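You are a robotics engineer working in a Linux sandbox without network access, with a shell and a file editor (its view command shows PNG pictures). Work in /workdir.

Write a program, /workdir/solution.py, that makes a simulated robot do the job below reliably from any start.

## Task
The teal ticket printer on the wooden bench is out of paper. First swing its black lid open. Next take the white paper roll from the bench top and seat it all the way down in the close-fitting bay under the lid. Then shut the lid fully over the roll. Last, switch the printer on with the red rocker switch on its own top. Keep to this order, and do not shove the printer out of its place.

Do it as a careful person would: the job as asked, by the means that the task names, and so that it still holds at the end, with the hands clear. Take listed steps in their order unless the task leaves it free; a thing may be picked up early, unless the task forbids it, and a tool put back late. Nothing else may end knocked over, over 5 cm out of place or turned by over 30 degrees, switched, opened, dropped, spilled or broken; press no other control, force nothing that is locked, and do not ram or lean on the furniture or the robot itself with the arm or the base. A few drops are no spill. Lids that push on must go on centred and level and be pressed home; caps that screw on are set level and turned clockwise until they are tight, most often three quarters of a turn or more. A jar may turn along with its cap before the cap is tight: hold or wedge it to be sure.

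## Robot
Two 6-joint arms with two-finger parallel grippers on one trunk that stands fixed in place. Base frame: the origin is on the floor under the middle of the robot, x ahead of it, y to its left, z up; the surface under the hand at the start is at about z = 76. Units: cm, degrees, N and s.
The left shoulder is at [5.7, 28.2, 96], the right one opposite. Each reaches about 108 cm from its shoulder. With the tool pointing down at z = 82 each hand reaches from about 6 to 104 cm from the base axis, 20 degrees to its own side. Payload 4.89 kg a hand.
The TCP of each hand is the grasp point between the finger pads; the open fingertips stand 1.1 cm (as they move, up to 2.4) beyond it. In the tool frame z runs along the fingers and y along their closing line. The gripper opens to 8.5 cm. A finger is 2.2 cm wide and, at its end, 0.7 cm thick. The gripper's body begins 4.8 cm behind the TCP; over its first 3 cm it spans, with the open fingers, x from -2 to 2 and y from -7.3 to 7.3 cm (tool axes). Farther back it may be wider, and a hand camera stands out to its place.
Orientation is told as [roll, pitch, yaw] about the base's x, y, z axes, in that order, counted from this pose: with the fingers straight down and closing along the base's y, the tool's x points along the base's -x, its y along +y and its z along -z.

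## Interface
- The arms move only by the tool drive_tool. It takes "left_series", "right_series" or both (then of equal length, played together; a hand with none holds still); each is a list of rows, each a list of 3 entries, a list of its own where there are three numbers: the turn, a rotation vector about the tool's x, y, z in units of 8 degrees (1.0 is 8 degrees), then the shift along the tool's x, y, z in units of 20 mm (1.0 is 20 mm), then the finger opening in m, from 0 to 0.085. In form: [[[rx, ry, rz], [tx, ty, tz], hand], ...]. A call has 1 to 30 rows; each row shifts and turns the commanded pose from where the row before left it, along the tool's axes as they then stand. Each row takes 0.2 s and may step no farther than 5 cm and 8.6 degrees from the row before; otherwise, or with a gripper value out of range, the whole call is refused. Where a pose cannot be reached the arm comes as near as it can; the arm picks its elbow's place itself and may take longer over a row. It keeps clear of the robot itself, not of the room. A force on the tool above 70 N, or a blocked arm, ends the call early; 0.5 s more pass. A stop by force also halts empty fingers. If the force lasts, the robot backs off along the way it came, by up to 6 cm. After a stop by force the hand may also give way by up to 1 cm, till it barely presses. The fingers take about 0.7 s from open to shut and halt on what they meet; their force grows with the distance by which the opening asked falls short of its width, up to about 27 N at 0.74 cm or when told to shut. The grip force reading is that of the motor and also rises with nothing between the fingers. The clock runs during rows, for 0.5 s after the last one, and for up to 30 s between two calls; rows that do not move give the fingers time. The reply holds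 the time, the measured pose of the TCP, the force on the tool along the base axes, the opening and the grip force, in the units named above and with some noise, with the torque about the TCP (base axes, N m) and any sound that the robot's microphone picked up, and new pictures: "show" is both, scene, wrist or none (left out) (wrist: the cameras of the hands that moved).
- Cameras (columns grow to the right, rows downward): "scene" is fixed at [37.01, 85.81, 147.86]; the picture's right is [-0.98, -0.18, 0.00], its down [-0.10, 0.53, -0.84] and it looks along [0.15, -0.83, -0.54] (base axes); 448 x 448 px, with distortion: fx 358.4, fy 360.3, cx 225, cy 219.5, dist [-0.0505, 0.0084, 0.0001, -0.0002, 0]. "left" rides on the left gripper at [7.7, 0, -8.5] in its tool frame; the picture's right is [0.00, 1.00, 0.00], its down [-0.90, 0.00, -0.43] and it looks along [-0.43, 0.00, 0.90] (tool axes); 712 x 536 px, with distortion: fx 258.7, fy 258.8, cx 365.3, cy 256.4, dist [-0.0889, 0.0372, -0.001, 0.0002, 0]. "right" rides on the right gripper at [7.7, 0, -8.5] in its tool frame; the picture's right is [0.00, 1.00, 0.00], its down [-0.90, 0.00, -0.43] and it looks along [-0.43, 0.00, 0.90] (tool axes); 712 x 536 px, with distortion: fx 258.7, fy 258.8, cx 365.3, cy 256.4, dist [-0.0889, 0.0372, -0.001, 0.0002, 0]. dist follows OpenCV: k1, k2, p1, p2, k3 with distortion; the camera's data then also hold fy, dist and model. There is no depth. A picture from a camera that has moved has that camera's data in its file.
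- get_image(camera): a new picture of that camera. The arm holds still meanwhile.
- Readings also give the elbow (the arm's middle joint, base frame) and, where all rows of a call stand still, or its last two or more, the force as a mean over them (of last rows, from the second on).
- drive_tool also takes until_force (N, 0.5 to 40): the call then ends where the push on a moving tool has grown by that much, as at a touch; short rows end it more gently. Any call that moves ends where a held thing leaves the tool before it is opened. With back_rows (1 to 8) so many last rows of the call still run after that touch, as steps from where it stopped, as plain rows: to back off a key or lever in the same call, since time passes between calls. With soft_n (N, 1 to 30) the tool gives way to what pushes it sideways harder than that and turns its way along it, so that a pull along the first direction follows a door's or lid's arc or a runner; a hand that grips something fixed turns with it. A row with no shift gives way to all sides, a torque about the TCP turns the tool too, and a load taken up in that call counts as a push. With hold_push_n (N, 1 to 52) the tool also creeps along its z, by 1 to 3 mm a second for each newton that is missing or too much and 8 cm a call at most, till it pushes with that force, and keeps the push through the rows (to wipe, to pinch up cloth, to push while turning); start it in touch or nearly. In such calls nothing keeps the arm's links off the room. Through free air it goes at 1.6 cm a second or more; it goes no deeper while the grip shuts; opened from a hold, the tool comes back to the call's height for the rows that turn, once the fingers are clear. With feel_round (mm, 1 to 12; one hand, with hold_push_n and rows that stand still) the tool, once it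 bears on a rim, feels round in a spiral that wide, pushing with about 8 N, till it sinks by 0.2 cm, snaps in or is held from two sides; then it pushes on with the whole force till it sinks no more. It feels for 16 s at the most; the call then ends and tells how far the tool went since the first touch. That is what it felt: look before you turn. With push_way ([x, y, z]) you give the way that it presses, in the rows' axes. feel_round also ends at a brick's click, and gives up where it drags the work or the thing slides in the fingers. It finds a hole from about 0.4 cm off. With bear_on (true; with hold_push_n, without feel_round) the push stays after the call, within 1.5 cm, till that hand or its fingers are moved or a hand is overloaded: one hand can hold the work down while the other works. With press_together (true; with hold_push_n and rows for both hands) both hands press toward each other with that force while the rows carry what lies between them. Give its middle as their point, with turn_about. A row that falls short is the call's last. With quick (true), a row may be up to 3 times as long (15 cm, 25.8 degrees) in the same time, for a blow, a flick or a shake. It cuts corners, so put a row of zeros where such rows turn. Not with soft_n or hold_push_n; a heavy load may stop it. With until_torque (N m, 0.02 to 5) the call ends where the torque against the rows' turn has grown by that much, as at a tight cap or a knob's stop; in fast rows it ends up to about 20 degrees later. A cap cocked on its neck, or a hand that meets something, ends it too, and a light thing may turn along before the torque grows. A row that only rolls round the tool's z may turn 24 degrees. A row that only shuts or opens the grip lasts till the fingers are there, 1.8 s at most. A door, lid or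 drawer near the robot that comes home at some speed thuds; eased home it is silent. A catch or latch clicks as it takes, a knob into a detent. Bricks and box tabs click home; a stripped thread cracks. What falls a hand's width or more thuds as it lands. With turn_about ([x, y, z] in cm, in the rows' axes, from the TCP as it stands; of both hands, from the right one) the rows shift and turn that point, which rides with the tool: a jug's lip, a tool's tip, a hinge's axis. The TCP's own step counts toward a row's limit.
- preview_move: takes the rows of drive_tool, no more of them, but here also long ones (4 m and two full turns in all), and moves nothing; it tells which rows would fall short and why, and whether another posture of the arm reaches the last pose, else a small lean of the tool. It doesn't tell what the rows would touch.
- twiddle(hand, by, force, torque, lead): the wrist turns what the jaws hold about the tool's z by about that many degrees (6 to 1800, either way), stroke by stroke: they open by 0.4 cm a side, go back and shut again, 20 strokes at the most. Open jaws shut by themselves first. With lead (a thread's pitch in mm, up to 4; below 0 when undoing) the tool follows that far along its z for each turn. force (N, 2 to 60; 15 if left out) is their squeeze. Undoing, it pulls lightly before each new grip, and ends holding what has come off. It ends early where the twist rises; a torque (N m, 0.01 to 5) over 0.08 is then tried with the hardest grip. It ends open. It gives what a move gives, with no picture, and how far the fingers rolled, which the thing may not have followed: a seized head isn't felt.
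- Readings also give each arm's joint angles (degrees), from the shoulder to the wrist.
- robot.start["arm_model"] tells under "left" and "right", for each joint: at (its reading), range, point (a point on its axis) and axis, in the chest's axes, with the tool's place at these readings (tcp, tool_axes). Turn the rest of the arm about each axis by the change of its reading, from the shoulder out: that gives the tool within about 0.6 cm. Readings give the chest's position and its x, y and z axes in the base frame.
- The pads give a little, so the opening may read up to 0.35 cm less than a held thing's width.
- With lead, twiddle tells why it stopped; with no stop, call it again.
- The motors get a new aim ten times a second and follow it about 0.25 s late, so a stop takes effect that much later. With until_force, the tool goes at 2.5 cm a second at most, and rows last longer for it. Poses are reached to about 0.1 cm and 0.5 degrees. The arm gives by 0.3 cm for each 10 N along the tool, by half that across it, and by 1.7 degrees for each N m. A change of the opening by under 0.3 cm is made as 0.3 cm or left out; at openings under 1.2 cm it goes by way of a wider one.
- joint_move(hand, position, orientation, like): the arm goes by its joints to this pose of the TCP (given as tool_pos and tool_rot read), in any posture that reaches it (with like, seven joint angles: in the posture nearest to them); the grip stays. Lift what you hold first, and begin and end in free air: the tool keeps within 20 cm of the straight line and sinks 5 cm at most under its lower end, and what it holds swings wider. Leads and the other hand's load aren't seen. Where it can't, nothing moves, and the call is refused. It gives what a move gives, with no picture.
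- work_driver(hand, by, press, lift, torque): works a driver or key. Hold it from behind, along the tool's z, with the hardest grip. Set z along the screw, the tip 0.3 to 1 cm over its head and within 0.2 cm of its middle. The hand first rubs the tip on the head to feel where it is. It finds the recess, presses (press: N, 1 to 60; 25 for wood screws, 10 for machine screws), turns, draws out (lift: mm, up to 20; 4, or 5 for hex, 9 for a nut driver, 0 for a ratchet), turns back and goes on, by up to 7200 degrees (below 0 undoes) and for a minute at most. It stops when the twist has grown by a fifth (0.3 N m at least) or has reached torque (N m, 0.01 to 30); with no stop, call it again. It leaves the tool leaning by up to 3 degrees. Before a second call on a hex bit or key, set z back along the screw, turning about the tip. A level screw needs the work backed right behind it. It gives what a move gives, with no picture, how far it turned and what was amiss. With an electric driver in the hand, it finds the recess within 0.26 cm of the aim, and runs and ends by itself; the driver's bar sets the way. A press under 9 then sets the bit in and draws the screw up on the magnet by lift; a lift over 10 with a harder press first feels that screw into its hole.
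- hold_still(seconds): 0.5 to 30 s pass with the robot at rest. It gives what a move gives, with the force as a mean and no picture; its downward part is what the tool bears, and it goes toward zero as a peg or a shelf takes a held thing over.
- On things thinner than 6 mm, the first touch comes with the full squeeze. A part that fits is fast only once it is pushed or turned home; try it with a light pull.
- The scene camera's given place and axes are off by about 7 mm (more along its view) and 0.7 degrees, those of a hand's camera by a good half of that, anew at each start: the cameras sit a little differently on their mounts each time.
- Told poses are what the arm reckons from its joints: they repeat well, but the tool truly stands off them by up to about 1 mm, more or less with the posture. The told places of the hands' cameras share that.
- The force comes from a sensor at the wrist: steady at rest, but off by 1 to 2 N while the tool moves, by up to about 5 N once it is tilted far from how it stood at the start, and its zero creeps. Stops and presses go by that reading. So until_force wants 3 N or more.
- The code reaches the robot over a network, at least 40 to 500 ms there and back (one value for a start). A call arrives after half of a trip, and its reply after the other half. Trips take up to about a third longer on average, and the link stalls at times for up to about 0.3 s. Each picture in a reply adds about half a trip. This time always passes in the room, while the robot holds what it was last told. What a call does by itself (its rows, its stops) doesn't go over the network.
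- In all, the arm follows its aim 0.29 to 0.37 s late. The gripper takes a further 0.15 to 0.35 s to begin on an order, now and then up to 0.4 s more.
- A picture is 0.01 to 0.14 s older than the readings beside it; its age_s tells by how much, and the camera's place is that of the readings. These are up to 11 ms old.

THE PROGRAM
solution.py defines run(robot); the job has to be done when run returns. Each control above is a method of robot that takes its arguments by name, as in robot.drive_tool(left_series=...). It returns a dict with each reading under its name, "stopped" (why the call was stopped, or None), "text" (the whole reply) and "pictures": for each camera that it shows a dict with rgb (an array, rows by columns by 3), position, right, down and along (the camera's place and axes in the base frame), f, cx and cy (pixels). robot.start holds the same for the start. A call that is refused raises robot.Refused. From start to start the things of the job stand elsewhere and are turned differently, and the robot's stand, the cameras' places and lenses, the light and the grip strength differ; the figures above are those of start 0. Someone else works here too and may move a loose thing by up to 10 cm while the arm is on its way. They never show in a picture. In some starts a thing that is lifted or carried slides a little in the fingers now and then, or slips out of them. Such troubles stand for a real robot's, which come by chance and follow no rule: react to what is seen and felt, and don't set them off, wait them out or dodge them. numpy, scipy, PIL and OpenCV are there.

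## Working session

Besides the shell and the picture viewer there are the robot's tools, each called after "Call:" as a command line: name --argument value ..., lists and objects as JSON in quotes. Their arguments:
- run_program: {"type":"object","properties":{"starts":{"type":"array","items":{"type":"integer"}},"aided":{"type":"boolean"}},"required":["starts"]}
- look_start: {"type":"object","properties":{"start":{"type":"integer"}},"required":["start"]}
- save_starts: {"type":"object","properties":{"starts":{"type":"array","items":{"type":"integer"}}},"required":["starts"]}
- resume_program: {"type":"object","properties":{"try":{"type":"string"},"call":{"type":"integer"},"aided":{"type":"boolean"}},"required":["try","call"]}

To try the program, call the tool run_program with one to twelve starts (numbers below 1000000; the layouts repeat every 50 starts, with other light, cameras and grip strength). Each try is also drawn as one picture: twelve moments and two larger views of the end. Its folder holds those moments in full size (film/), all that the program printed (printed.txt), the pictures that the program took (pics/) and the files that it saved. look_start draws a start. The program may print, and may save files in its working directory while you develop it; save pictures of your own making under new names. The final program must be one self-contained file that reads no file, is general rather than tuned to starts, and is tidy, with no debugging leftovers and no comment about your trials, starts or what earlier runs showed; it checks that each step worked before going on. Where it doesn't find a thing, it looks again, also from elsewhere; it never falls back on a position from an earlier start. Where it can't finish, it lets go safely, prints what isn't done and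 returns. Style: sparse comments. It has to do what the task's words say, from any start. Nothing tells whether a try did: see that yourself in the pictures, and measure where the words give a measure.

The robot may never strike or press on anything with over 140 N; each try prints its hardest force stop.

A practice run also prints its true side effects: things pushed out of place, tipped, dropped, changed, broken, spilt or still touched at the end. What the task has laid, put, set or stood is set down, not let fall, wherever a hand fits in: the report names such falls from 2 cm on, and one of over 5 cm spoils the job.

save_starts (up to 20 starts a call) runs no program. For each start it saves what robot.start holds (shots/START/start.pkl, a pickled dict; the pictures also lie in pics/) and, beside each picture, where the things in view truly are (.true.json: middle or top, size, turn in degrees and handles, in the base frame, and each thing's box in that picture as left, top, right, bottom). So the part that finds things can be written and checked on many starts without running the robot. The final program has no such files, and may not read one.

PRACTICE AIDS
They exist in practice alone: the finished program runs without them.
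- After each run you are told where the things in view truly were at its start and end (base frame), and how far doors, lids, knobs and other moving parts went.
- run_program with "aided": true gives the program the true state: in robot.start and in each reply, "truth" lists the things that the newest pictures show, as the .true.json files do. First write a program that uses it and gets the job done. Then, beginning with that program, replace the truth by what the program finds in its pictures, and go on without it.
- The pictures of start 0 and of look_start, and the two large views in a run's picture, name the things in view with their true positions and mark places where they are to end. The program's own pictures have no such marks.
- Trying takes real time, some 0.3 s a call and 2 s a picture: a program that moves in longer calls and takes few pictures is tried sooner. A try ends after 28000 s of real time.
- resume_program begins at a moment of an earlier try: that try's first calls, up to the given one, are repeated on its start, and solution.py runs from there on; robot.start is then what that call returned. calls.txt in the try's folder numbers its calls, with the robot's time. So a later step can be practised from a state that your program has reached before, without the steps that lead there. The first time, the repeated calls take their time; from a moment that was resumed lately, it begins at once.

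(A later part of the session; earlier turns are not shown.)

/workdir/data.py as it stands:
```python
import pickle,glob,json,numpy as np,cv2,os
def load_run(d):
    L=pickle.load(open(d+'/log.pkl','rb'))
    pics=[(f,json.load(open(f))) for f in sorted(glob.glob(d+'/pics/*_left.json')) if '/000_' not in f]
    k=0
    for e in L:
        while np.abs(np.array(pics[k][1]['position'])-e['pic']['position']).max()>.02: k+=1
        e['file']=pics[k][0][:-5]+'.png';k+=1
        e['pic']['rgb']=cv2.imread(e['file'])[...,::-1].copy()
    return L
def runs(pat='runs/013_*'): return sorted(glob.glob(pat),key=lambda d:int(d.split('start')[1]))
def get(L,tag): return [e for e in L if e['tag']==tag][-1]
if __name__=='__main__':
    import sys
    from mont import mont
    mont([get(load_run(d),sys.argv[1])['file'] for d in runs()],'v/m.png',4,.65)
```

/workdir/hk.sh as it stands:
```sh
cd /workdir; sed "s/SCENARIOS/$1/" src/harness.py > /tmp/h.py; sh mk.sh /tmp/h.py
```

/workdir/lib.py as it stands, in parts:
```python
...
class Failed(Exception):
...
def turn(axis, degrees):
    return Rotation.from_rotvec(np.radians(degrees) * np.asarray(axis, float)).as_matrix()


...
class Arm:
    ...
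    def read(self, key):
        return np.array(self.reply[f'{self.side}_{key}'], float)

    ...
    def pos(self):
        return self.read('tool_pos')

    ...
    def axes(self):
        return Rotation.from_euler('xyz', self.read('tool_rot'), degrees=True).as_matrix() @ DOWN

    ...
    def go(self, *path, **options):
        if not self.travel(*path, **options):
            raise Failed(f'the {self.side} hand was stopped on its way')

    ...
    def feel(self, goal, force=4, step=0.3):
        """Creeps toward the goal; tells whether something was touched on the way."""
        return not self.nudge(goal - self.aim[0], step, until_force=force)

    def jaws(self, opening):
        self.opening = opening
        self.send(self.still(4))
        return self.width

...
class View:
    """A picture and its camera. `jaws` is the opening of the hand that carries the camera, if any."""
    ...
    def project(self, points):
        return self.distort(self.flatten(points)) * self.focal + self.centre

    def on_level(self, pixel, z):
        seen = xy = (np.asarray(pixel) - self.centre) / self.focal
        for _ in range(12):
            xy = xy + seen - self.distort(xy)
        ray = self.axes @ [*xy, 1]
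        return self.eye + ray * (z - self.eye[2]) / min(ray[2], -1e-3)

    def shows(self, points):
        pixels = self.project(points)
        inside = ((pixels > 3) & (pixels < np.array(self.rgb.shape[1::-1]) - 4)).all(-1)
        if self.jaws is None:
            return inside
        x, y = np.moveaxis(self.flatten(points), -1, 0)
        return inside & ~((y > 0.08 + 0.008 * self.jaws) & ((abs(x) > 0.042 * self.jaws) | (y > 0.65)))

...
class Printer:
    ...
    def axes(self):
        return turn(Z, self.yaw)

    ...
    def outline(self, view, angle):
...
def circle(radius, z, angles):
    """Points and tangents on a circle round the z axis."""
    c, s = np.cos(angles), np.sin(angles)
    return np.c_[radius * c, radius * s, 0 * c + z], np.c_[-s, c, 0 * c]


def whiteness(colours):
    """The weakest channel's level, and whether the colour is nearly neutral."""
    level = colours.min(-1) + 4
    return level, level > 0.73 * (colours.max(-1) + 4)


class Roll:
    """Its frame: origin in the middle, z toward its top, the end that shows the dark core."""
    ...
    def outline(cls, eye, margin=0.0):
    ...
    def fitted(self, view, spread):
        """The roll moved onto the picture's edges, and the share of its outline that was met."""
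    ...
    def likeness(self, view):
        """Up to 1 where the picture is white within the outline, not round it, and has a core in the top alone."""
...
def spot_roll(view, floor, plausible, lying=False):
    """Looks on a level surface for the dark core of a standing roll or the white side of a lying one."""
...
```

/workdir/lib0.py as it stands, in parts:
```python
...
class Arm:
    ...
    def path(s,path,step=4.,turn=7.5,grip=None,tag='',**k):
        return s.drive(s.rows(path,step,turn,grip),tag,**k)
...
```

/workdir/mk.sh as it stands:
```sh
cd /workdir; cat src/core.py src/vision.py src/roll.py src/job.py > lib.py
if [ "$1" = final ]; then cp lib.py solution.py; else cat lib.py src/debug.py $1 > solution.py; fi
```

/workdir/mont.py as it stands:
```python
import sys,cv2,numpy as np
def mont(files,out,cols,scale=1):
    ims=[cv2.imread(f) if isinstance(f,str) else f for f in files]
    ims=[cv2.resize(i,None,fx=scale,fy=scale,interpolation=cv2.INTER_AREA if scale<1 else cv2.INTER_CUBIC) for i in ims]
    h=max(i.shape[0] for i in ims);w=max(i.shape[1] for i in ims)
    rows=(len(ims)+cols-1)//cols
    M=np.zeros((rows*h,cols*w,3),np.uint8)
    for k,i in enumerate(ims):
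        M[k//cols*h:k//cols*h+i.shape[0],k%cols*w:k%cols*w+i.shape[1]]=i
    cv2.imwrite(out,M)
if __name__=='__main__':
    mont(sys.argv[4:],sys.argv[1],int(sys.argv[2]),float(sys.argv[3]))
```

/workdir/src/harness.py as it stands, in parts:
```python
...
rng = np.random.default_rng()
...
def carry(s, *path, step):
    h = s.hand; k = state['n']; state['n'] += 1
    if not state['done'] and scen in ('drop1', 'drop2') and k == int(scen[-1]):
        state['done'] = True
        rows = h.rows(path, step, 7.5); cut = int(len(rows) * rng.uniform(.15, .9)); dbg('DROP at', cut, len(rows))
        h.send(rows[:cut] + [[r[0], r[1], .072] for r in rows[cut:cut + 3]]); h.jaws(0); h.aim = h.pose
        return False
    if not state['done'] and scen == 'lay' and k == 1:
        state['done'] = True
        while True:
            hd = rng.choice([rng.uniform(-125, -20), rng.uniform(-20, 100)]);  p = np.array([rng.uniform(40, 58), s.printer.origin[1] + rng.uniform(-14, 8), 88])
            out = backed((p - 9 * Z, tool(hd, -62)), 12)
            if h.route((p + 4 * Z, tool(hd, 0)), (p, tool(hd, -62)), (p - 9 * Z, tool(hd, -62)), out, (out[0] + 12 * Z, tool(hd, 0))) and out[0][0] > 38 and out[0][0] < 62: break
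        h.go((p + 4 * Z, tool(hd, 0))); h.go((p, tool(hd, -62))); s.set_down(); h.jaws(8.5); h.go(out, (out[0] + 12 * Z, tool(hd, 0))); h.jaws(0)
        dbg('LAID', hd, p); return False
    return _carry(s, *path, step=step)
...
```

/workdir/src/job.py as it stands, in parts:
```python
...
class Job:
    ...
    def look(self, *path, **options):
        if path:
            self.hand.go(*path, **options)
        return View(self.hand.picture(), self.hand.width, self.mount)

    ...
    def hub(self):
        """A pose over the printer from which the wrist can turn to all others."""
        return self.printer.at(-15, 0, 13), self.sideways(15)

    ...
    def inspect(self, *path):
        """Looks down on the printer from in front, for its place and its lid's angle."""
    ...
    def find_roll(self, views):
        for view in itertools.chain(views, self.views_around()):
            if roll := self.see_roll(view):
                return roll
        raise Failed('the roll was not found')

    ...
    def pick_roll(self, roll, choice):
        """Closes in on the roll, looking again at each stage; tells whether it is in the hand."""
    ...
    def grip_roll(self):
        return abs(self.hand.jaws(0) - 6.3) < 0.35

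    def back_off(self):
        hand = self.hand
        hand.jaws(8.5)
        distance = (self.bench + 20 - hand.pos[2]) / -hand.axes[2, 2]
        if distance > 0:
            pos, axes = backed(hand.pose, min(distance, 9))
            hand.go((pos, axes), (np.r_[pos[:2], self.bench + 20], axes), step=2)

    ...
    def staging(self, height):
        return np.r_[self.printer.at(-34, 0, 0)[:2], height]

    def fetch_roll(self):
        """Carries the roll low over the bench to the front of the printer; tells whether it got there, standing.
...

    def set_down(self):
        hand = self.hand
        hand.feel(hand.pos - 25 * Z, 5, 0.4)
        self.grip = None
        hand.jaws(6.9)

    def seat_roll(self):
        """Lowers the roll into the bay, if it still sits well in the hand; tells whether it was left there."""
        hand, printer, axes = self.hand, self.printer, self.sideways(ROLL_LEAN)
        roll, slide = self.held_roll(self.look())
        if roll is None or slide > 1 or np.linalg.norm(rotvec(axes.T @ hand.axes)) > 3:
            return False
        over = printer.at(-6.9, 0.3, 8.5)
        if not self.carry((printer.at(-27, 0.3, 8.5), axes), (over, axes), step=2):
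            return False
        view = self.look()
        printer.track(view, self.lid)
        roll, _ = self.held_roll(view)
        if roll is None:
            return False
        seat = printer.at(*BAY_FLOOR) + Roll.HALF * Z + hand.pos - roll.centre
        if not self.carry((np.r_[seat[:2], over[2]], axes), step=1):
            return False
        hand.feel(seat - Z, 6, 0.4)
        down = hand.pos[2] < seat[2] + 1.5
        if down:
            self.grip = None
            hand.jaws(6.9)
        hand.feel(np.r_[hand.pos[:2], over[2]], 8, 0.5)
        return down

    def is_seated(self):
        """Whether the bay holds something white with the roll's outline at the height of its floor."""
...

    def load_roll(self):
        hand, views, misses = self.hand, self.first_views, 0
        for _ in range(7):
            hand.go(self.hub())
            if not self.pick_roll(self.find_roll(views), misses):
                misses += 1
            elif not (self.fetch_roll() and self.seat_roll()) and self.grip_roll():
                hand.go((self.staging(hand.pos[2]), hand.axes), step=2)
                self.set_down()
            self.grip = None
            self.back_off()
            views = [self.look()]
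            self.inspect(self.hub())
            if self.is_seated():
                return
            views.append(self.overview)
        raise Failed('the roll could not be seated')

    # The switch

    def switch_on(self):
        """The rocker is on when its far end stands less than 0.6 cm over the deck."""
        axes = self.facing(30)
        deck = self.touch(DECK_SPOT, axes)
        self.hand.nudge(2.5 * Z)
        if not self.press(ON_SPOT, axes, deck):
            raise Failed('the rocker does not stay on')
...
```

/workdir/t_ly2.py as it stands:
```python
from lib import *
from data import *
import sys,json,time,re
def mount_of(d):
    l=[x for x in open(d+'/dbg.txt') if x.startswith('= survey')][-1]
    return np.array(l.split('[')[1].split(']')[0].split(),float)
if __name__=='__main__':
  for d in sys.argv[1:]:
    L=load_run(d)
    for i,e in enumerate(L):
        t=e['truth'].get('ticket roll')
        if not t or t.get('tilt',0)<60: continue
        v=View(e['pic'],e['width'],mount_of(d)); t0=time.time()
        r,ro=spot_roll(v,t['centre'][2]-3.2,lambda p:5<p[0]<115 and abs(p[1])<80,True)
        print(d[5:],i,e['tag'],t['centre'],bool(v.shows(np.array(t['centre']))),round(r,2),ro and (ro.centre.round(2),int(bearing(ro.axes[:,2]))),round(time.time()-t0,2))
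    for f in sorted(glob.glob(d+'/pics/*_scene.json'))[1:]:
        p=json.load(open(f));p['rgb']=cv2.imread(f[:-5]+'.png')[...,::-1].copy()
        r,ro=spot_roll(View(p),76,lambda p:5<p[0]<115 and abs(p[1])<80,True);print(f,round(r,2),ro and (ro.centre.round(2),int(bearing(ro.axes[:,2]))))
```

```bash
cd /workdir && for s in 83 85 87 88; do echo == $s; sed -n '/LAID/,$p' runs/022_start$s/dbg.txt | grep -vE "spot_roll \(0, None|jaws|track|inspect|views_around<find_roll p" | sed "s/'printer lid': ([^)]*), //; s/, 'printer switch.*//" | cut -c1-140 | head -32; done; cat > /tmp/t.py <<'E'
import sys; sys.path.insert(0,'/workdir')
from t_ly2 import *
from mont import mont
ims=[]
for d in runs('runs/022_*'):
  L=load_run(d)
  ii=[i for i,e in enumerate(L) if e['tag']=='load_roll'][-1]
  for i in (ii,ii+2,ii+3):
    e=L[i];v=View(e['pic'],e['width'],mount_of(d))
    r,ro=spot_roll(v,76,lambda p:5<p[0]<115 and abs(p[1])<80,True)
    im=np.uint8(np.clip(v.rgb[...,::-1],0,255)).copy()
    if ro:
      print(round(r,2),round(ro.fitted(v,Roll.LYING)[1],2),round(ro.likeness(v),2))
      eye=(v.eye-ro.centre)@ro.axes
      for q in v.project(ro.centre+ro.outline(eye)[0]@ro.axes.T): cv2.circle(im,tuple(int(x) for x in q),1,(0,255,0),-1)
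    ims.append(im[:340,100:612])
mont(ims,'v/m.png',3,.9)
E
python /tmp/t.py
```

```text
== 83
LAID -78.95086379217267 [48.32 16.41 88.  ]
= fetch_roll False 
PIC 7 load_roll {'ticket roll': ([47.9, 19.4, 79.2], 91)
= is_seated False 
  l 132.1 load_roll p=[80.29, 22.29, 98.39] F=[-0.1, -0.6, -0.2] w=8.52 e=[-0.05 -0.01 -0.03]   
= spot_roll (0.49, Roll[52.07 -6.84 79.21][ 0.15 -0.99  0.  ]) 
= spot_roll (0.56, Roll[61.76 15.48 79.22][-0.88  0.47  0.  ]) 
PIC 9 views_around<find_roll {'ticket roll': ([47.9, 19.4, 79.2], 91)
= spot_roll (0.43, Roll[110.51  16.58  79.42][-0. -0.  1.]) 
= spot_roll (1.00, Roll[47.72 19.25 79.22][-0.18  0.98  0.  ]) 
= find_roll Roll[47.72 19.25 79.22][-0.18  0.98  0.  ] 
  l 144.0 pick_roll<load_roll p=[45.66, 30.42, 94.32] F=[-0.1, -1.0, -0.4] w=8.52 e=[0.02 0.04 0.06]   
PIC 10 pick_roll<load_roll {'ticket roll': ([47.9, 19.4, 79.2], 91)
= fit (Roll[47.84 19.47 79.2 ][-0.17  0.98 -0.  ], 0.76)
= spot_roll (0.99, Roll[47.84 19.48 79.19][ 0.17 -0.98  0.  ]) 
  l 148.5 back_off<pick_roll p=[45.41, 31.58, 95.96] F=[0.0, -1.3, -0.6] w=8.52 e=[-0.04 -0.01 -0.06]   
  l 150.3 pick_roll<load_roll p=[45.93, 30.63, 94.23] F=[0.3, -1.2, -0.3] w=8.52 e=[ 0.05 -0.   -0.01]   
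PIC 11 pick_roll<load_roll {'ticket roll': ([47.9, 19.4, 79.2], 91)
= fit (Roll[47.83 19.46 79.17][ 0.17 -0.99 -0.  ], 0.97)
  l 156.5 pick_roll<load_roll p=[47.12, 23.9, 84.39] F=[-0.2, -0.5, -0.3] w=8.52 e=[0.05 0.06 0.01] 5  
PIC 12 pick_roll<load_roll {'ticket roll': ([47.9, 19.4, 79.2], 91)
= fit (Roll[47.99 19.36 79.24][ 0.18 -0.98 -0.  ], 0.90)
  l 160.3 pick_roll<load_roll p=[47.84, 20.46, 79.55] F=[0.2, -1.1, -0.1] w=8.52 e=[0.03 0.11 0.01] 5  
PIC 13 pick_roll<load_roll {'ticket roll': ([47.9, 19.4, 79.2], 91)
= fit (Roll[48.01 19.4  79.37][ 0.17 -0.98 -0.  ], 0.97)
= pick_roll True 
  l 165.3 fetch_roll<load_roll p=[47.85, 20.6, 84.15] F=[0.4, -0.7, -2.4] w=6.29 e=[0.02 0.12 0.09]   
  l 170.9 fetch_roll<load_roll p=[62.1, 17.06, 84.05] F=[-1.5, -0.2, -1.0] w=6.29 e=[ 0.01  0.03 -0.01]   
= fetch_roll False 
  l 174.2 load_roll p=[62.1, 17.06, 84.05] F=[-1.5, -0.3, -0.9] w=6.29 e=[0.01 0.03 0.  ]   
  l 177.5 feel<set_down p=[62.07, 17.04, 79.58] F=[-1.3, -0.5, 1.7] w=6.29 e=[0. 0. 0.] 5 TOUCH 
= set_down None 
== 85
LAID 28.62423799504714 [51.77 19.69 88.  ]
= fetch_roll False 
PIC 7 load_roll {'ticket roll': ([49.2, 18.2, 79.2], 91)
= is_seated False 
  l 144.0 load_roll p=[80.27, 12.34, 98.33] F=[-0.1, -1.2, 0.8] w=8.51 e=[ 0.    0.01 -0.05]   
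= spot_roll (0.33, Roll[49.33 17.7  79.18][-0.51  0.86  0.  ]) 
= spot_roll (0.67, Roll[74.45 56.22 79.18][0.97 0.23 0.  ]) 
PIC 9 views_around<find_roll {'ticket roll': ([49.2, 18.2, 79.2], 91)
= spot_roll (1.00, Roll[49.2  18.19 79.18][ 0.88  0.47 -0.  ]) 
= find_roll Roll[49.2  18.19 79.18][ 0.88  0.47 -0.  ] 
  l 156.3 pick_roll<load_roll p=[39.21, 12.69, 94.31] F=[1.5, -0.1, 2.1] w=8.51 e=[-0.03 -0.12  0.08]   
PIC 10 pick_roll<load_roll {'ticket roll': ([49.2, 18.2, 79.2], 91)
= fit (Roll[49.27 18.23 79.18][ 0.88  0.48 -0.  ], 0.99)
  l 162.8 pick_roll<load_roll p=[45.39, 16.03, 84.25] F=[1.0, 0.0, 1.6] w=8.51 e=[ 0.02 -0.06 -0.14] 5  
PIC 11 pick_roll<load_roll {'ticket roll': ([49.2, 18.2, 79.2], 91)
= fit (Roll[49.29 18.33 79.26][ 0.88  0.48 -0.  ], 1.00)
  l 166.7 pick_roll<load_roll p=[48.4, 17.85, 79.36] F=[1.2, 0.0, 2.4] w=8.51 e=[-0.01 -0.   -0.2 ] 5  
PIC 12 pick_roll<load_roll {'ticket roll': ([49.2, 18.2, 79.2], 91)
= fit (Roll[49.21 18.31 79.36][ 0.88  0.48 -0.  ], 1.00)
= pick_roll True 
  l 172.5 fetch_roll<load_roll p=[48.38, 17.84, 83.7] F=[1.5, -0.5, -0.7] w=6.24 e=[-0.02  0.   -0.19]   
  l 175.7 fetch_roll<load_roll p=[61.95, 7.34, 83.76] F=[0.5, 0.2, -0.6] w=6.24 e=[ 0.01  0.01 -0.13]   
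= fetch_roll False 
  l 179.6 load_roll p=[61.95, 7.35, 83.81] F=[0.4, 0.2, -0.2] w=6.24 e=[0.01 0.02 0.  ]   
  l 183.2 feel<set_down p=[61.99, 7.39, 79.43] F=[1.6, 0.1, 1.4] w=6.24 e=[0. 0. 0.] 5 TOUCH 
= set_down None 
  l 191.5 back_off<load_roll p=[60.65, 2.38, 95.94] F=[0.9, -0.1, 0.9] w=8.51 e=[-0.07 -0.06 -0.04]   
PIC 13 load_roll {'ticket roll': ([62.2, 8.3, 79.1], 91)
= is_seated False 
  l 206.7 load_roll p=[80.33, 12.35, 98.32] F=[0.2, -0.4, 1.0] w=8.51 e=[ 0.06  0.01 -0.06]   
= spot_roll (0.41, Roll[61.87 10.47 79.17][ 1.   -0.01 -0.  ]) 
= spot_roll (0.31, Roll[ 54.19 -32.67  79.38][ 0. -0.  1.]) 
== 87
LAID -50.47015643986251 [42.06  2.6  88.  ]
= fetch_roll False 
PIC 8 load_roll {'ticket roll': ([40.3, 4.9, 79.2], 91)
= is_seated False 
  l 132.7 load_roll p=[85.33, 12.15, 98.38] F=[0.0, 0.0, 0.9] w=8.53 e=[-0.01 -0.02  0.01]   
= spot_roll (0.52, Roll[ 55.85 -17.39  79.17][ 0.05 -1.   -0.  ]) 
= spot_roll (0.44, Roll[44.56 -3.63 79.37][ 0. -0.  1.]) 
= spot_roll (0.44, Roll[38.86  3.91 79.17][0.78 0.63 0.  ]) 
PIC 10 views_around<find_roll {'ticket roll': ([40.3, 4.9, 79.2], 91)
= spot_roll (0.87, Roll[40.18  4.81 79.17][-0.64  0.77  0.  ]) 
= find_roll Roll[40.18  4.81 79.17][-0.64  0.77  0.  ] 
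  l 143.7 pick_roll<load_roll p=[32.97, 13.46, 94.25] F=[0.5, -0.6, 0.8] w=8.53 e=[ 0.03 -0.06  0.04]   
PIC 11 pick_roll<load_roll {'ticket roll': ([40.3, 4.9, 79.2], 91)
= fit (Roll[40.26  4.78 79.17][-0.64  0.77 -0.  ], 0.77)
= spot_roll (1.00, Roll[40.26  4.78 79.17][ 0.64 -0.77  0.  ]) 
  l 148.0 back_off<pick_roll p=[32.17, 14.39, 95.94] F=[0.1, -1.3, 1.2] w=8.53 e=[-0.02 -0.01 -0.03]   
  l 149.7 pick_roll<load_roll p=[33.07, 13.54, 94.19] F=[-0.3, -0.6, 1.3] w=8.53 e=[ 0.02  0.03 -0.03]   
PIC 12 pick_roll<load_roll {'ticket roll': ([40.3, 4.9, 79.2], 91)
= fit (Roll[40.28  4.78 79.17][ 0.64 -0.77  0.  ], 0.97)
  l 155.6 pick_roll<load_roll p=[37.46, 8.26, 84.35] F=[-0.3, -1.0, 1.2] w=8.53 e=[ 0.01  0.06 -0.04] 5  
PIC 13 pick_roll<load_roll {'ticket roll': ([40.3, 4.9, 79.2], 91)
= fit (Roll[40.3   4.77 79.25][ 0.64 -0.77  0.  ], 0.94)
  l 159.1 pick_roll<load_roll p=[39.8, 5.58, 79.54] F=[-0.6, -1.3, 0.5] w=8.53 e=[ 0.14  0.04 -0.01] 5  
PIC 14 pick_roll<load_roll {'ticket roll': ([40.3, 4.9, 79.2], 91)
= fit (Roll[40.2   4.86 79.37][ 0.64 -0.77 -0.  ], 1.00)
= pick_roll True 
  l 163.9 fetch_roll<load_roll p=[39.87, 5.57, 84.0] F=[0.1, -0.9, -0.3] w=6.24 e=[ 0.09 -0.01 -0.04]   
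  l 168.7 fetch_roll<load_roll p=[66.86, 7.42, 84.15] F=[0.3, -1.0, -2.9] w=6.24 e=[-0.08  0.    0.11]   
= fetch_roll False 
  l 171.9 load_roll p=[67.01, 7.36, 84.12] F=[-0.1, -0.7, -2.1] w=6.24 e=[ 0.07 -0.06 -0.04]   
  l 174.9 feel<set_down p=[67.02, 7.37, 80.65] F=[0.8, -0.8, -2.4] w=6.24 e=[0. 0. 0.] 5 TOUCH 
= set_down None 
== 88
LAID -88.93185870027581 [46.24  8.16 88.  ]
= fetch_roll False 
PIC 8 load_roll {'ticket roll': ([46.4, 11.4, 79.2], 91)
= is_seated False 
  l 123.8 load_roll p=[85.26, 12.21, 98.43] F=[-0.5, -1.6, 1.2] w=8.5 e=[0.01 0.03 0.04]   
= spot_roll (0.43, Roll[ 56.11 -17.12  79.19][ 0.05 -1.    0.  ]) 
= spot_roll (0.43, Roll[ 58.43 -32.51  79.39][-0. -0.  1.]) 
= spot_roll (0.86, Roll[65.49  2.43 79.19][ 0.82  0.58 -0.  ]) 
= find_roll Roll[65.49  2.43 79.19][ 0.82  0.58 -0.  ] 
  l 131.0 pick_roll<load_roll p=[56.24, -4.16, 94.25] F=[1.7, 1.2, -3.0] w=8.5 e=[ 0.02 -0.08  0.02]   
PIC 10 pick_roll<load_roll {'ticket roll': ([46.4, 11.4, 79.2], 91)
= fit (Roll[65.4   2.16 79.19][0.89 0.46 0.  ], 0.34)
= spot_roll (0.19, Roll[46.14  4.07 79.39][-0. -0.  1.]) 
= spot_roll (0.16, Roll[45.23 13.97 79.18][0.96 0.26 0.  ]) 
= pick_roll False 
  l 135.0 back_off<load_roll p=[55.24, -4.86, 95.86] F=[1.4, 1.2, -3.6] w=8.5 e=[-0.   -0.01 -0.13]   
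PIC 11 load_roll {'ticket roll': ([46.4, 11.4, 79.2], 91)
= is_seated False 
  l 146.0 load_roll p=[85.28, 12.2, 98.38] F=[-0.2, -1.2, 0.9] w=8.5 e=[ 0.05  0.01 -0.01]   
= spot_roll (0.20, Roll[45.84  4.33 79.38][-0.  0.  1.]) 
= spot_roll (0.96, Roll[46.19 11.32 79.2 ][ 0.02 -1.   -0.  ]) 
= find_roll Roll[46.19 11.32 79.2 ][ 0.02 -1.   -0.  ] 
  l 150.1 pick_roll<load_roll p=[45.96, 22.53, 94.05] F=[-1.1, -2.5, 2.7] w=8.5 e=[ 0.02 -0.11 -0.2 ]   
PIC 13 pick_roll<load_roll {'ticket roll': ([46.4, 11.4, 79.2], 91)
= fit (Roll[46.43 11.34 79.2 ][ 0.01 -1.   -0.  ], 0.99)
  l 155.8 pick_roll<load_roll p=[46.33, 15.84, 84.46] F=[-0.9, -2.7, 2.9] w=8.5 e=[-0.05  0.06  0.05] 5  
PIC 14 pick_roll<load_roll {'ticket roll': ([46.4, 11.4, 79.2], 91)
= fit (Roll[46.41 11.31 79.29][ 0.01 -1.   -0.  ], 1.00)
  l 159.1 pick_roll<load_roll p=[46.3, 12.33, 79.66] F=[-1.0, -2.3, 3.2] w=8.5 e=[-0.1   0.02  0.07] 5  
PIC 15 pick_roll<load_roll {'ticket roll': ([46.4, 11.4, 79.2], 91)
= fit (Roll[46.43 11.4  79.38][ 0.02 -1.   -0.  ], 1.00)
= pick_roll True 
0.32 0.39 0.66
0.33 0.47 0.52
0.76 1.0 0.58
0.41 0.6 0.44
0.51 0.64 0.63
0.37 0.43 1.0
0.77 0.95 0.63
0.73 0.98 0.55
0.35 0.35 0.66
0.78 0.96 0.63
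0.77 0.96 0.63
```

View /workdir/v/m.png

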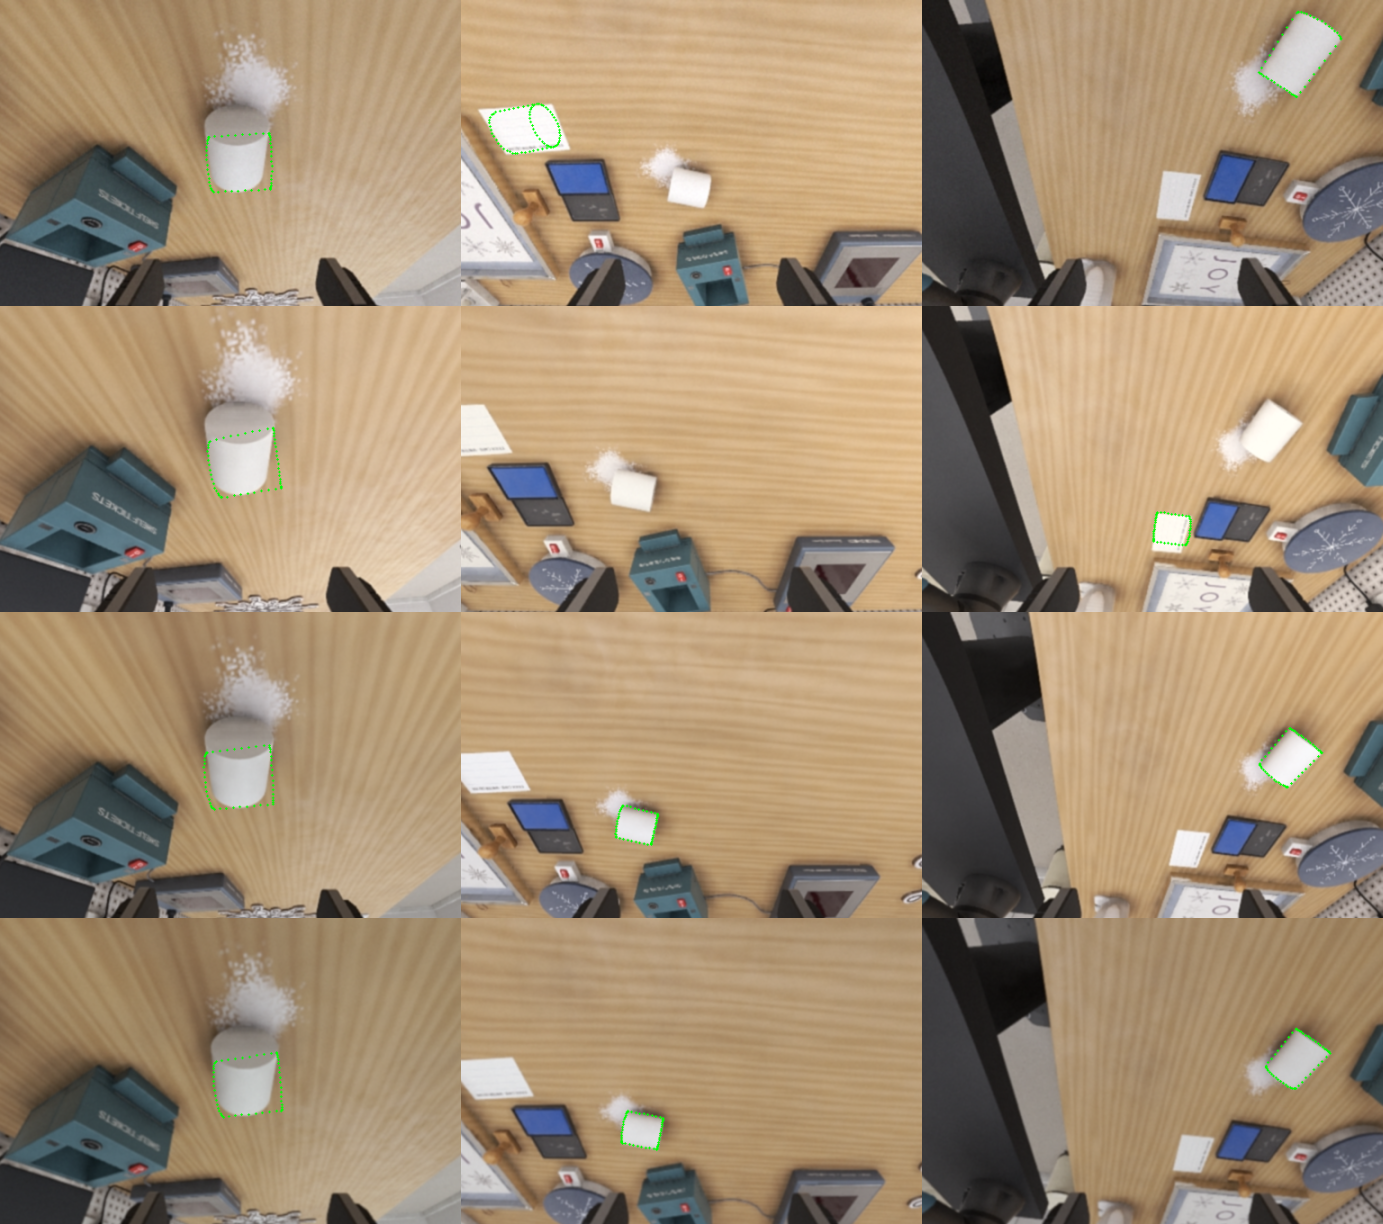

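```bash
cd /workdir && python - <<'E'
s=open('src/job.py').read()
a=s.index('    def set_down'); b=s.index('    def seat_roll')
s=s[:a]+'''    def set_down(self):
        """Lowers the roll till it touches and lets go; returns it as it would then rest on the bench."""
        hand, (offset, axes) = self.hand, self.grip
        hand.feel(hand.pos - 25 * Z, 5, 0.4)
        self.grip = None
        hand.jaws(6.9)
        roll = Roll(hand.pos + hand.axes @ offset, hand.axes @ axes)
        roll.centre[2] = self.bench + (Roll.HALF if roll.upright else Roll.RADIUS)
        return roll

'''+s[b:]
a=s.index('    def load_roll'); b=s.index('    # The switch')
s=s[:a]+'''    def load_roll(self):
        hand, views, roll, misses = self.hand, self.first_views, None, 0
        for _ in range(8):
            hand.go(self.hub())
            picked, roll = self.pick_roll(roll or self.find_roll(views), misses), None
            if not picked:
                misses += 1
            elif not (self.fetch_roll() and self.seat_roll()) and self.grip_roll():
                hand.go((self.staging(hand.pos[2]), hand.axes), step=2)
                roll = self.set_down()
            self.grip = None
            self.back_off()
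            if roll is None:
                views = [self.look()]
                self.inspect(self.hub())
                if self.is_seated():
                    return
                views.append(self.overview)
        raise Failed('the roll could not be seated')

'''+s[b:]
open('src/job.py','w').write(s)
s=open('src/harness.py').read()
s=s.replace("hd = rng.choice([rng.uniform(-125, -20), rng.uniform(-20, 100)]); ","hd = rng.choice([rng.uniform(-125, -20), rng.uniform(-135, -105), rng.uniform(60, 100)]); ")
open('src/harness.py','w').write(s)
E
sh hk.sh lay; python -c "import solution"; rm -f dbg.txt
```

```text
(no output)
```

Call:
run_program --starts '[89,100,101,102]' --aided true

```text
start 89: the program ran to its end; ended at 151 s after 118 calls; force stops 0; side effects: none; picture: runs/023_start89/film.png
truly, at the start (base frame, cm): printer lid middle [88.8, 14.6, 85.4], turned to -0.0 degrees (shut 0.0, open 100.0); ticket roll middle [27.2, -19.9, 79.4], turned 88.0 degrees; printer switch middle [79.0, 16.1, 85.0], turned to 9.0 degrees (shut 9.0, open -9.0)
truly, at the end (base frame, cm): printer lid middle [95.7, 16.5, 91.5], turned to 98.7 degrees (shut 0.0, open 100.0); ticket roll middle [53.9, 5.6, 79.2], turned -9.0 degrees; printer switch middle [79.1, 16.1, 85.0], turned to 9.0 degrees (shut 9.0, open -9.0)
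truly, parts that move: printer lid turns from 0 (shut) to 100 (open) degrees: -0 at the start, -0 to 99.1 on the way, 98.7 at the end; printer switch turns from 9 (shut) to -9 (open) degrees: 9 at the start, 9 to 9 on the way, 9 at the end; print key slides from 0 (shut) to 2 (open) mm: -0 at the start, -0 to -0 on the way, -0 at the end; turntable switch turns from 9 (shut) to -9 (open) degrees: 9 at the start, 9 to 9 on the way, 9 at the end; turntable plate turns from 0 (shut) to 360 (open) degrees: -0 at the start, -0 to -0 on the way, -0 at the end; price checker switch turns from 9 (shut) to -9 (open) degrees: 9 at the start, 9 to 9 on the way, 9 at the end; left cupboard door turns from 0 (shut) to 100 (open) degrees: 0 at the start, 0 to 0 on the way, 0 at the end
Stopped: the roll was not found. Not done: seat the roll, shut the lid, switch the printer on.

start 100: the program ran to its end; ended at 334 s after 213 calls; force stops 0; side effects: none; picture: runs/023_start100/film.png
truly, at the start (base frame, cm): printer lid middle [88.8, 19.6, 85.4], turned to -0.0 degrees (shut 0.0, open 100.0); ticket roll middle [31.5, 1.1, 79.4], turned 11.0 degrees; printer switch middle [79.0, 21.1, 85.0], turned to 9.0 degrees (shut 9.0, open -9.0); stock card middle [52.5, -15.0, 76.0], turned -87.0 degrees; ink pad middle [65.0, -8.0, 76.8], turned -90.0 degrees; rubber stamp middle [67.0, -19.5, 79.9], turned 0.0 degrees
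truly, at the end (base frame, cm): printer lid middle [88.8, 19.7, 85.4], turned to -0.0 degrees (shut 0.0, open 100.0); ticket roll middle [88.0, 19.6, 80.6], turned -83.0 degrees; printer switch middle [79.1, 21.1, 85.0], turned to -9.0 degrees (shut 9.0, open -9.0); print key middle [81.0, 14.4, 84.9], slid to -0.0 (shut 0.0, open 0.2); ticket printer middle [84.7, 18.6, 80.4], turned -74.0 degrees; ticket printer plug middle [108.8, 18.5, 90.0], turned -90.0 degrees; ticket printer cord middle [102.5, 18.1, 80.8]; data cable middle [90.4, 37.4, 76.5]; turntable switch middle [76.9, -8.0, 78.8], turned to 9.0 degrees (shut 9.0, open -9.0); turntable plate middle [90.0, -8.0, 80.0], turned to -0.0 degrees (shut 0.0, open 360.0); display turntable middle [87.5, -8.0, 77.7], turned -90.0 degrees; ink pad middle [65.0, -8.0, 76.8], turned -90.0 degrees; price checker plug middle [108.8, 46.0, 90.0], turned -90.0 degrees; price checker switch middle [99.2, 50.5, 80.7], turned to 9.0 degrees (shut 9.0, open -9.0)
truly, parts that move: printer lid turns from 0 (shut) to 100 (open) degrees: -0 at the start, -0 to 98.7 on the way, -0 at the end; printer switch turns from 9 (shut) to -9 (open) degrees: 9 at the start, -9 to 9 on the way, -9 at the end; print key slides from 0 (shut) to 2 (open) mm: -0 at the start, -0 to -0 on the way, -0 at the end; turntable switch turns from 9 (shut) to -9 (open) degrees: 9 at the start, 9 to 9 on the way, 9 at the end; turntable plate turns from 0 (shut) to 360 (open) degrees: -0 at the start, -0 to -0 on the way, -0 at the end; price checker switch turns from 9 (shut) to -9 (open) degrees: 9 at the start, 9 to 9 on the way, 9 at the end
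The roll is seated, the lid shut and the printer on.

start 101: the program ran to its end; ended at 328 s after 231 calls; force stops 0; side effects: none; picture: runs/023_start101/film.png
truly, at the start (base frame, cm): printer lid middle [88.8, 19.6, 85.4], turned to -0.0 degrees (shut 0.0, open 100.0); ticket roll middle [29.6, -3.4, 79.4], turned 135.0 degrees; printer switch middle [79.0, 21.1, 85.0], turned to 9.0 degrees (shut 9.0, open -9.0); ink pad middle [65.0, -8.0, 76.8], turned -90.0 degrees; stock card middle [52.5, -15.0, 76.0], turned -87.0 degrees; rubber stamp middle [67.0, -19.5, 79.9], turned 0.0 degrees; turntable switch middle [76.9, -8.0, 78.8], turned to 9.0 degrees (shut 9.0, open -9.0); print key middle [80.9, 14.4, 84.9], slid to -0.0 (shut 0.0, open 0.2)
truly, at the end (base frame, cm): printer lid middle [88.9, 19.7, 85.4], turned to -0.0 degrees (shut 0.0, open 100.0); ticket roll middle [88.2, 19.5, 80.6], turned 57.0 degrees; printer switch middle [79.1, 21.1, 85.0], turned to -9.0 degrees (shut 9.0, open -9.0); print key middle [81.0, 14.4, 84.9], slid to -0.0 (shut 0.0, open 0.2); ticket printer middle [84.7, 18.5, 80.4], turned -75.0 degrees; ticket printer plug middle [108.8, 18.5, 90.0], turned -90.0 degrees; ticket printer cord middle [102.5, 18.1, 80.8]; data cable middle [90.4, 37.3, 76.5]; turntable switch middle [76.9, -8.0, 78.8], turned to 9.0 degrees (shut 9.0, open -9.0); turntable plate middle [90.0, -8.0, 80.0], turned to -0.0 degrees (shut 0.0, open 360.0); display turntable middle [87.5, -8.0, 77.7], turned -90.0 degrees; ink pad middle [65.0, -8.0, 76.8], turned -90.0 degrees; price checker plug middle [108.8, 46.0, 90.0], turned -90.0 degrees; price checker switch middle [99.2, 50.5, 80.7], turned to 9.0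 degrees (shut 9.0, open -9.0)
truly, parts that move: printer lid turns from 0 (shut) to 100 (open) degrees: -0 at the start, -0 to 100 on the way, -0 at the end; printer switch turns from 9 (shut) to -9 (open) degrees: 9 at the start, -9 to 9 on the way, -9 at the end; turntable switch turns from 9 (shut) to -9 (open) degrees: 9 at the start, 9 to 9 on the way, 9 at the end; print key slides from 0 (shut) to 2 (open) mm: -0 at the start, -0 to -0 on the way, -0 at the end; turntable plate turns from 0 (shut) to 360 (open) degrees: -0 at the start, -0 to -0 on the way, -0 at the end; price checker switch turns from 9 (shut) to -9 (open) degrees: 9 at the start, 9 to 9 on the way, 9 at the end; left cupboard door turns from 0 (shut) to 100 (open) degrees: 0 at the start, 0 to 0 on the way, 0 at the end
The roll is seated, the lid shut and the printer on.

start 102: the program ran to its end; ended at 171 s after 117 calls; force stops 0; side effects: none; picture: runs/023_start102/film.png
truly, at the start (base frame, cm): printer lid middle [88.8, 14.6, 85.4], turned to -0.0 degrees (shut 0.0, open 100.0); ticket roll middle [32.9, -13.5, 79.4], turned -103.0 degrees; printer switch middle [79.0, 16.1, 85.0], turned to 9.0 degrees (shut 9.0, open -9.0); stock card middle [52.5, -20.0, 76.0], turned -87.0 degrees; ink pad middle [65.0, -13.0, 76.8], turned -90.0 degrees; rubber stamp middle [67.0, -24.5, 79.9], turned 0.0 degrees; turntable switch middle [76.9, -13.0, 78.8], turned to 9.0 degrees (shut 9.0, open -9.0)
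truly, at the end (base frame, cm): printer lid middle [95.7, 16.5, 91.5], turned to 98.4 degrees (shut 0.0, open 100.0); ticket roll middle [53.4, 6.2, 79.2], turned -11.0 degrees; printer roll bay top [88.4, 14.5, 77.2], turned -75.0 degrees; printer switch middle [79.1, 16.1, 85.0], turned to 9.0 degrees (shut 9.0, open -9.0)
truly, parts that move: printer lid turns from 0 (shut) to 100 (open) degrees: -0 at the start, -0 to 98.4 on the way, 98.4 at the end; printer switch turns from 9 (shut) to -9 (open) degrees: 9 at the start, 9 to 9 on the way, 9 at the end; turntable switch turns from 9 (shut) to -9 (open) degrees: 9 at the start, 9 to 9 on the way, 9 at the end; print key slides from 0 (shut) to 2 (open) mm: -0 at the start, -0 to -0 on the way, -0 at the end; turntable plate turns from 0 (shut) to 360 (open) degrees: -0 at the start, -0 to -0 on the way, -0 at the end; price checker switch turns from 9 (shut) to -9 (open) degrees: 9 at the start, 9 to 9 on the way, 9 at the end
Stopped: the roll was not found. Not done: seat the roll, shut the lid, switch the printer on.
```

```bash
cd /workdir && cat > t_ly3.py <<'E'
from t_ly2 import *
import lib
from multiprocessing import Pool
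cv2.setNumThreads(1)
def cands(view,floor=76):
    level,pale=whiteness(view.rgb);G=[]
    for limit in range(90,230,30):
        mask=np.uint8(pale&(level>limit))
        depth=cv2.distanceTransform(np.pad(mask,1),cv2.DIST_L2,5)[1:-1,1:-1]
        peaks=(depth>=cv2.dilate(depth,np.ones((15,15))))&(depth>5)
        _,_,_,cs=cv2.connectedComponentsWithStats(np.uint8(peaks))
        for c in cs[1:]:
            p=view.on_level(c,floor+3.2);r=depth[int(round(c[1])),int(round(c[0]))]*((p-view.eye)@view.axes[:,2])/view.focal[0]
            if 2.3<r<4.2 and 5<p[0]<115 and abs(p[1])<80 and all(np.linalg.norm(p-g)>.6 for g in G): G.append(p)
    out=[]
    for p in G:
        for h in range(0,360,20):
            g=Roll(p,turn(Z,h)@turn(Y,90));out.append((g.likeness(view),g))
    res=[]
    for l,g in sorted(out,key=rating_of,reverse=True)[:30]:
        if l>.1:
            ro,sh=g.fitted(view,Roll.LYING);res.append((sh,ro.likeness(view)**(1/3),ro))
    return res
def do(d):
    L=load_run(d);o=[];seen=set()
    for i,e in enumerate(L):
        t=e['truth'].get('ticket roll')
        if not t or t.get('tilt',0)<60 or t['centre'][2]>80 or e['pos'][2]<90: continue
        key=tuple(np.round(np.r_[e['pos'],t['centre']]))
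        if key in seen: continue
        seen.add(key)
        v=View(e['pic'],e['width'],mount_of(d));c=np.array(t['centre']);R=cands(v)
        full=v.shows(c+4.7*np.array([X,-X,Y,-Y])).all()
        sc=lambda x:x[0]*x[1]**.5
        tr=[x for x in R if np.linalg.norm(x[2].centre-c)<.8];fa=[x for x in R if np.linalg.norm(x[2].centre-c)>=.8]
        b=lambda R:(lambda x:(round(sc(x),2),round(x[0],2),round(float(x[1]),2),round(float(np.linalg.norm(x[2].centre-c)),1)))(max(R,key=sc)) if R else None
        o.append((d[5:]+f'#{i}',bool(full),b(tr),b(fa)))
    return o
if __name__=='__main__':
    O=sum(Pool(2).map(do,sorted(glob.glob('runs/02[0-3]_*'))),[])
    T=[o for o in O if o[1]]
    print(len(T),'missed',[o[0] for o in T if not o[2]])
    for o in sorted([o for o in T if o[2]],key=lambda o:o[2])[:14]: print('T',o[0],*map(float,o[2]))
    for o in sorted([o for o in O if o[3]],key=lambda o:o[3])[::-1][:12]: print('F',o[0],*map(float,o[3]))
E
time OMP_NUM_THREADS=1 python t_ly3.py
```

```text
39 missed ['022_start88#11', '023_start100#10', '023_start100#11', '023_start101#14']
T 022_start87#19 0.82 0.91 0.8 0.1
T 022_start88#20 0.83 0.93 0.8 0.1
T 022_start87#15 0.84 0.89 0.89 0.2
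T 022_start85#13 0.85 0.92 0.86 0.1
T 023_start89#10 0.85 0.93 0.84 0.3
T 022_start85#15 0.85 0.95 0.8 0.2
T 022_start88#16 0.86 0.89 0.93 0.1
T 023_start102#11 0.87 0.93 0.88 0.2
T 022_start83#16 0.87 0.94 0.85 0.1
T 022_start85#16 0.87 0.96 0.82 0.2
T 022_start83#21 0.87 0.96 0.82 0.3
T 022_start88#19 0.89 0.96 0.86 0.1
T 023_start89#11 0.89 0.96 0.86 0.1
T 022_start87#17 0.89 0.96 0.86 0.2
F 022_start83#19 0.78 0.79 0.98 102.3
F 023_start101#11 0.76 0.82 0.86 48.2
F 023_start101#10 0.76 0.8 0.89 46.8
F 021_start84#8 0.69 0.75 0.85 22.9
F 022_start83#11 0.66 0.88 0.57 56.3
F 022_start87#12 0.66 0.78 0.71 56.2
F 023_start101#14 0.66 0.77 0.73 45.6
F 022_start88#11 0.65 0.9 0.52 65.1
F 023_start89#11 0.65 0.71 0.82 20.9
F 022_start83#7 0.65 0.69 0.89 25.3
F 022_start83#10 0.64 0.77 0.7 56.0
F 022_start87#11 0.63 0.76 0.68 55.1
real	0m32.591s
user	1m1.182s
sys	0m0.404s
```

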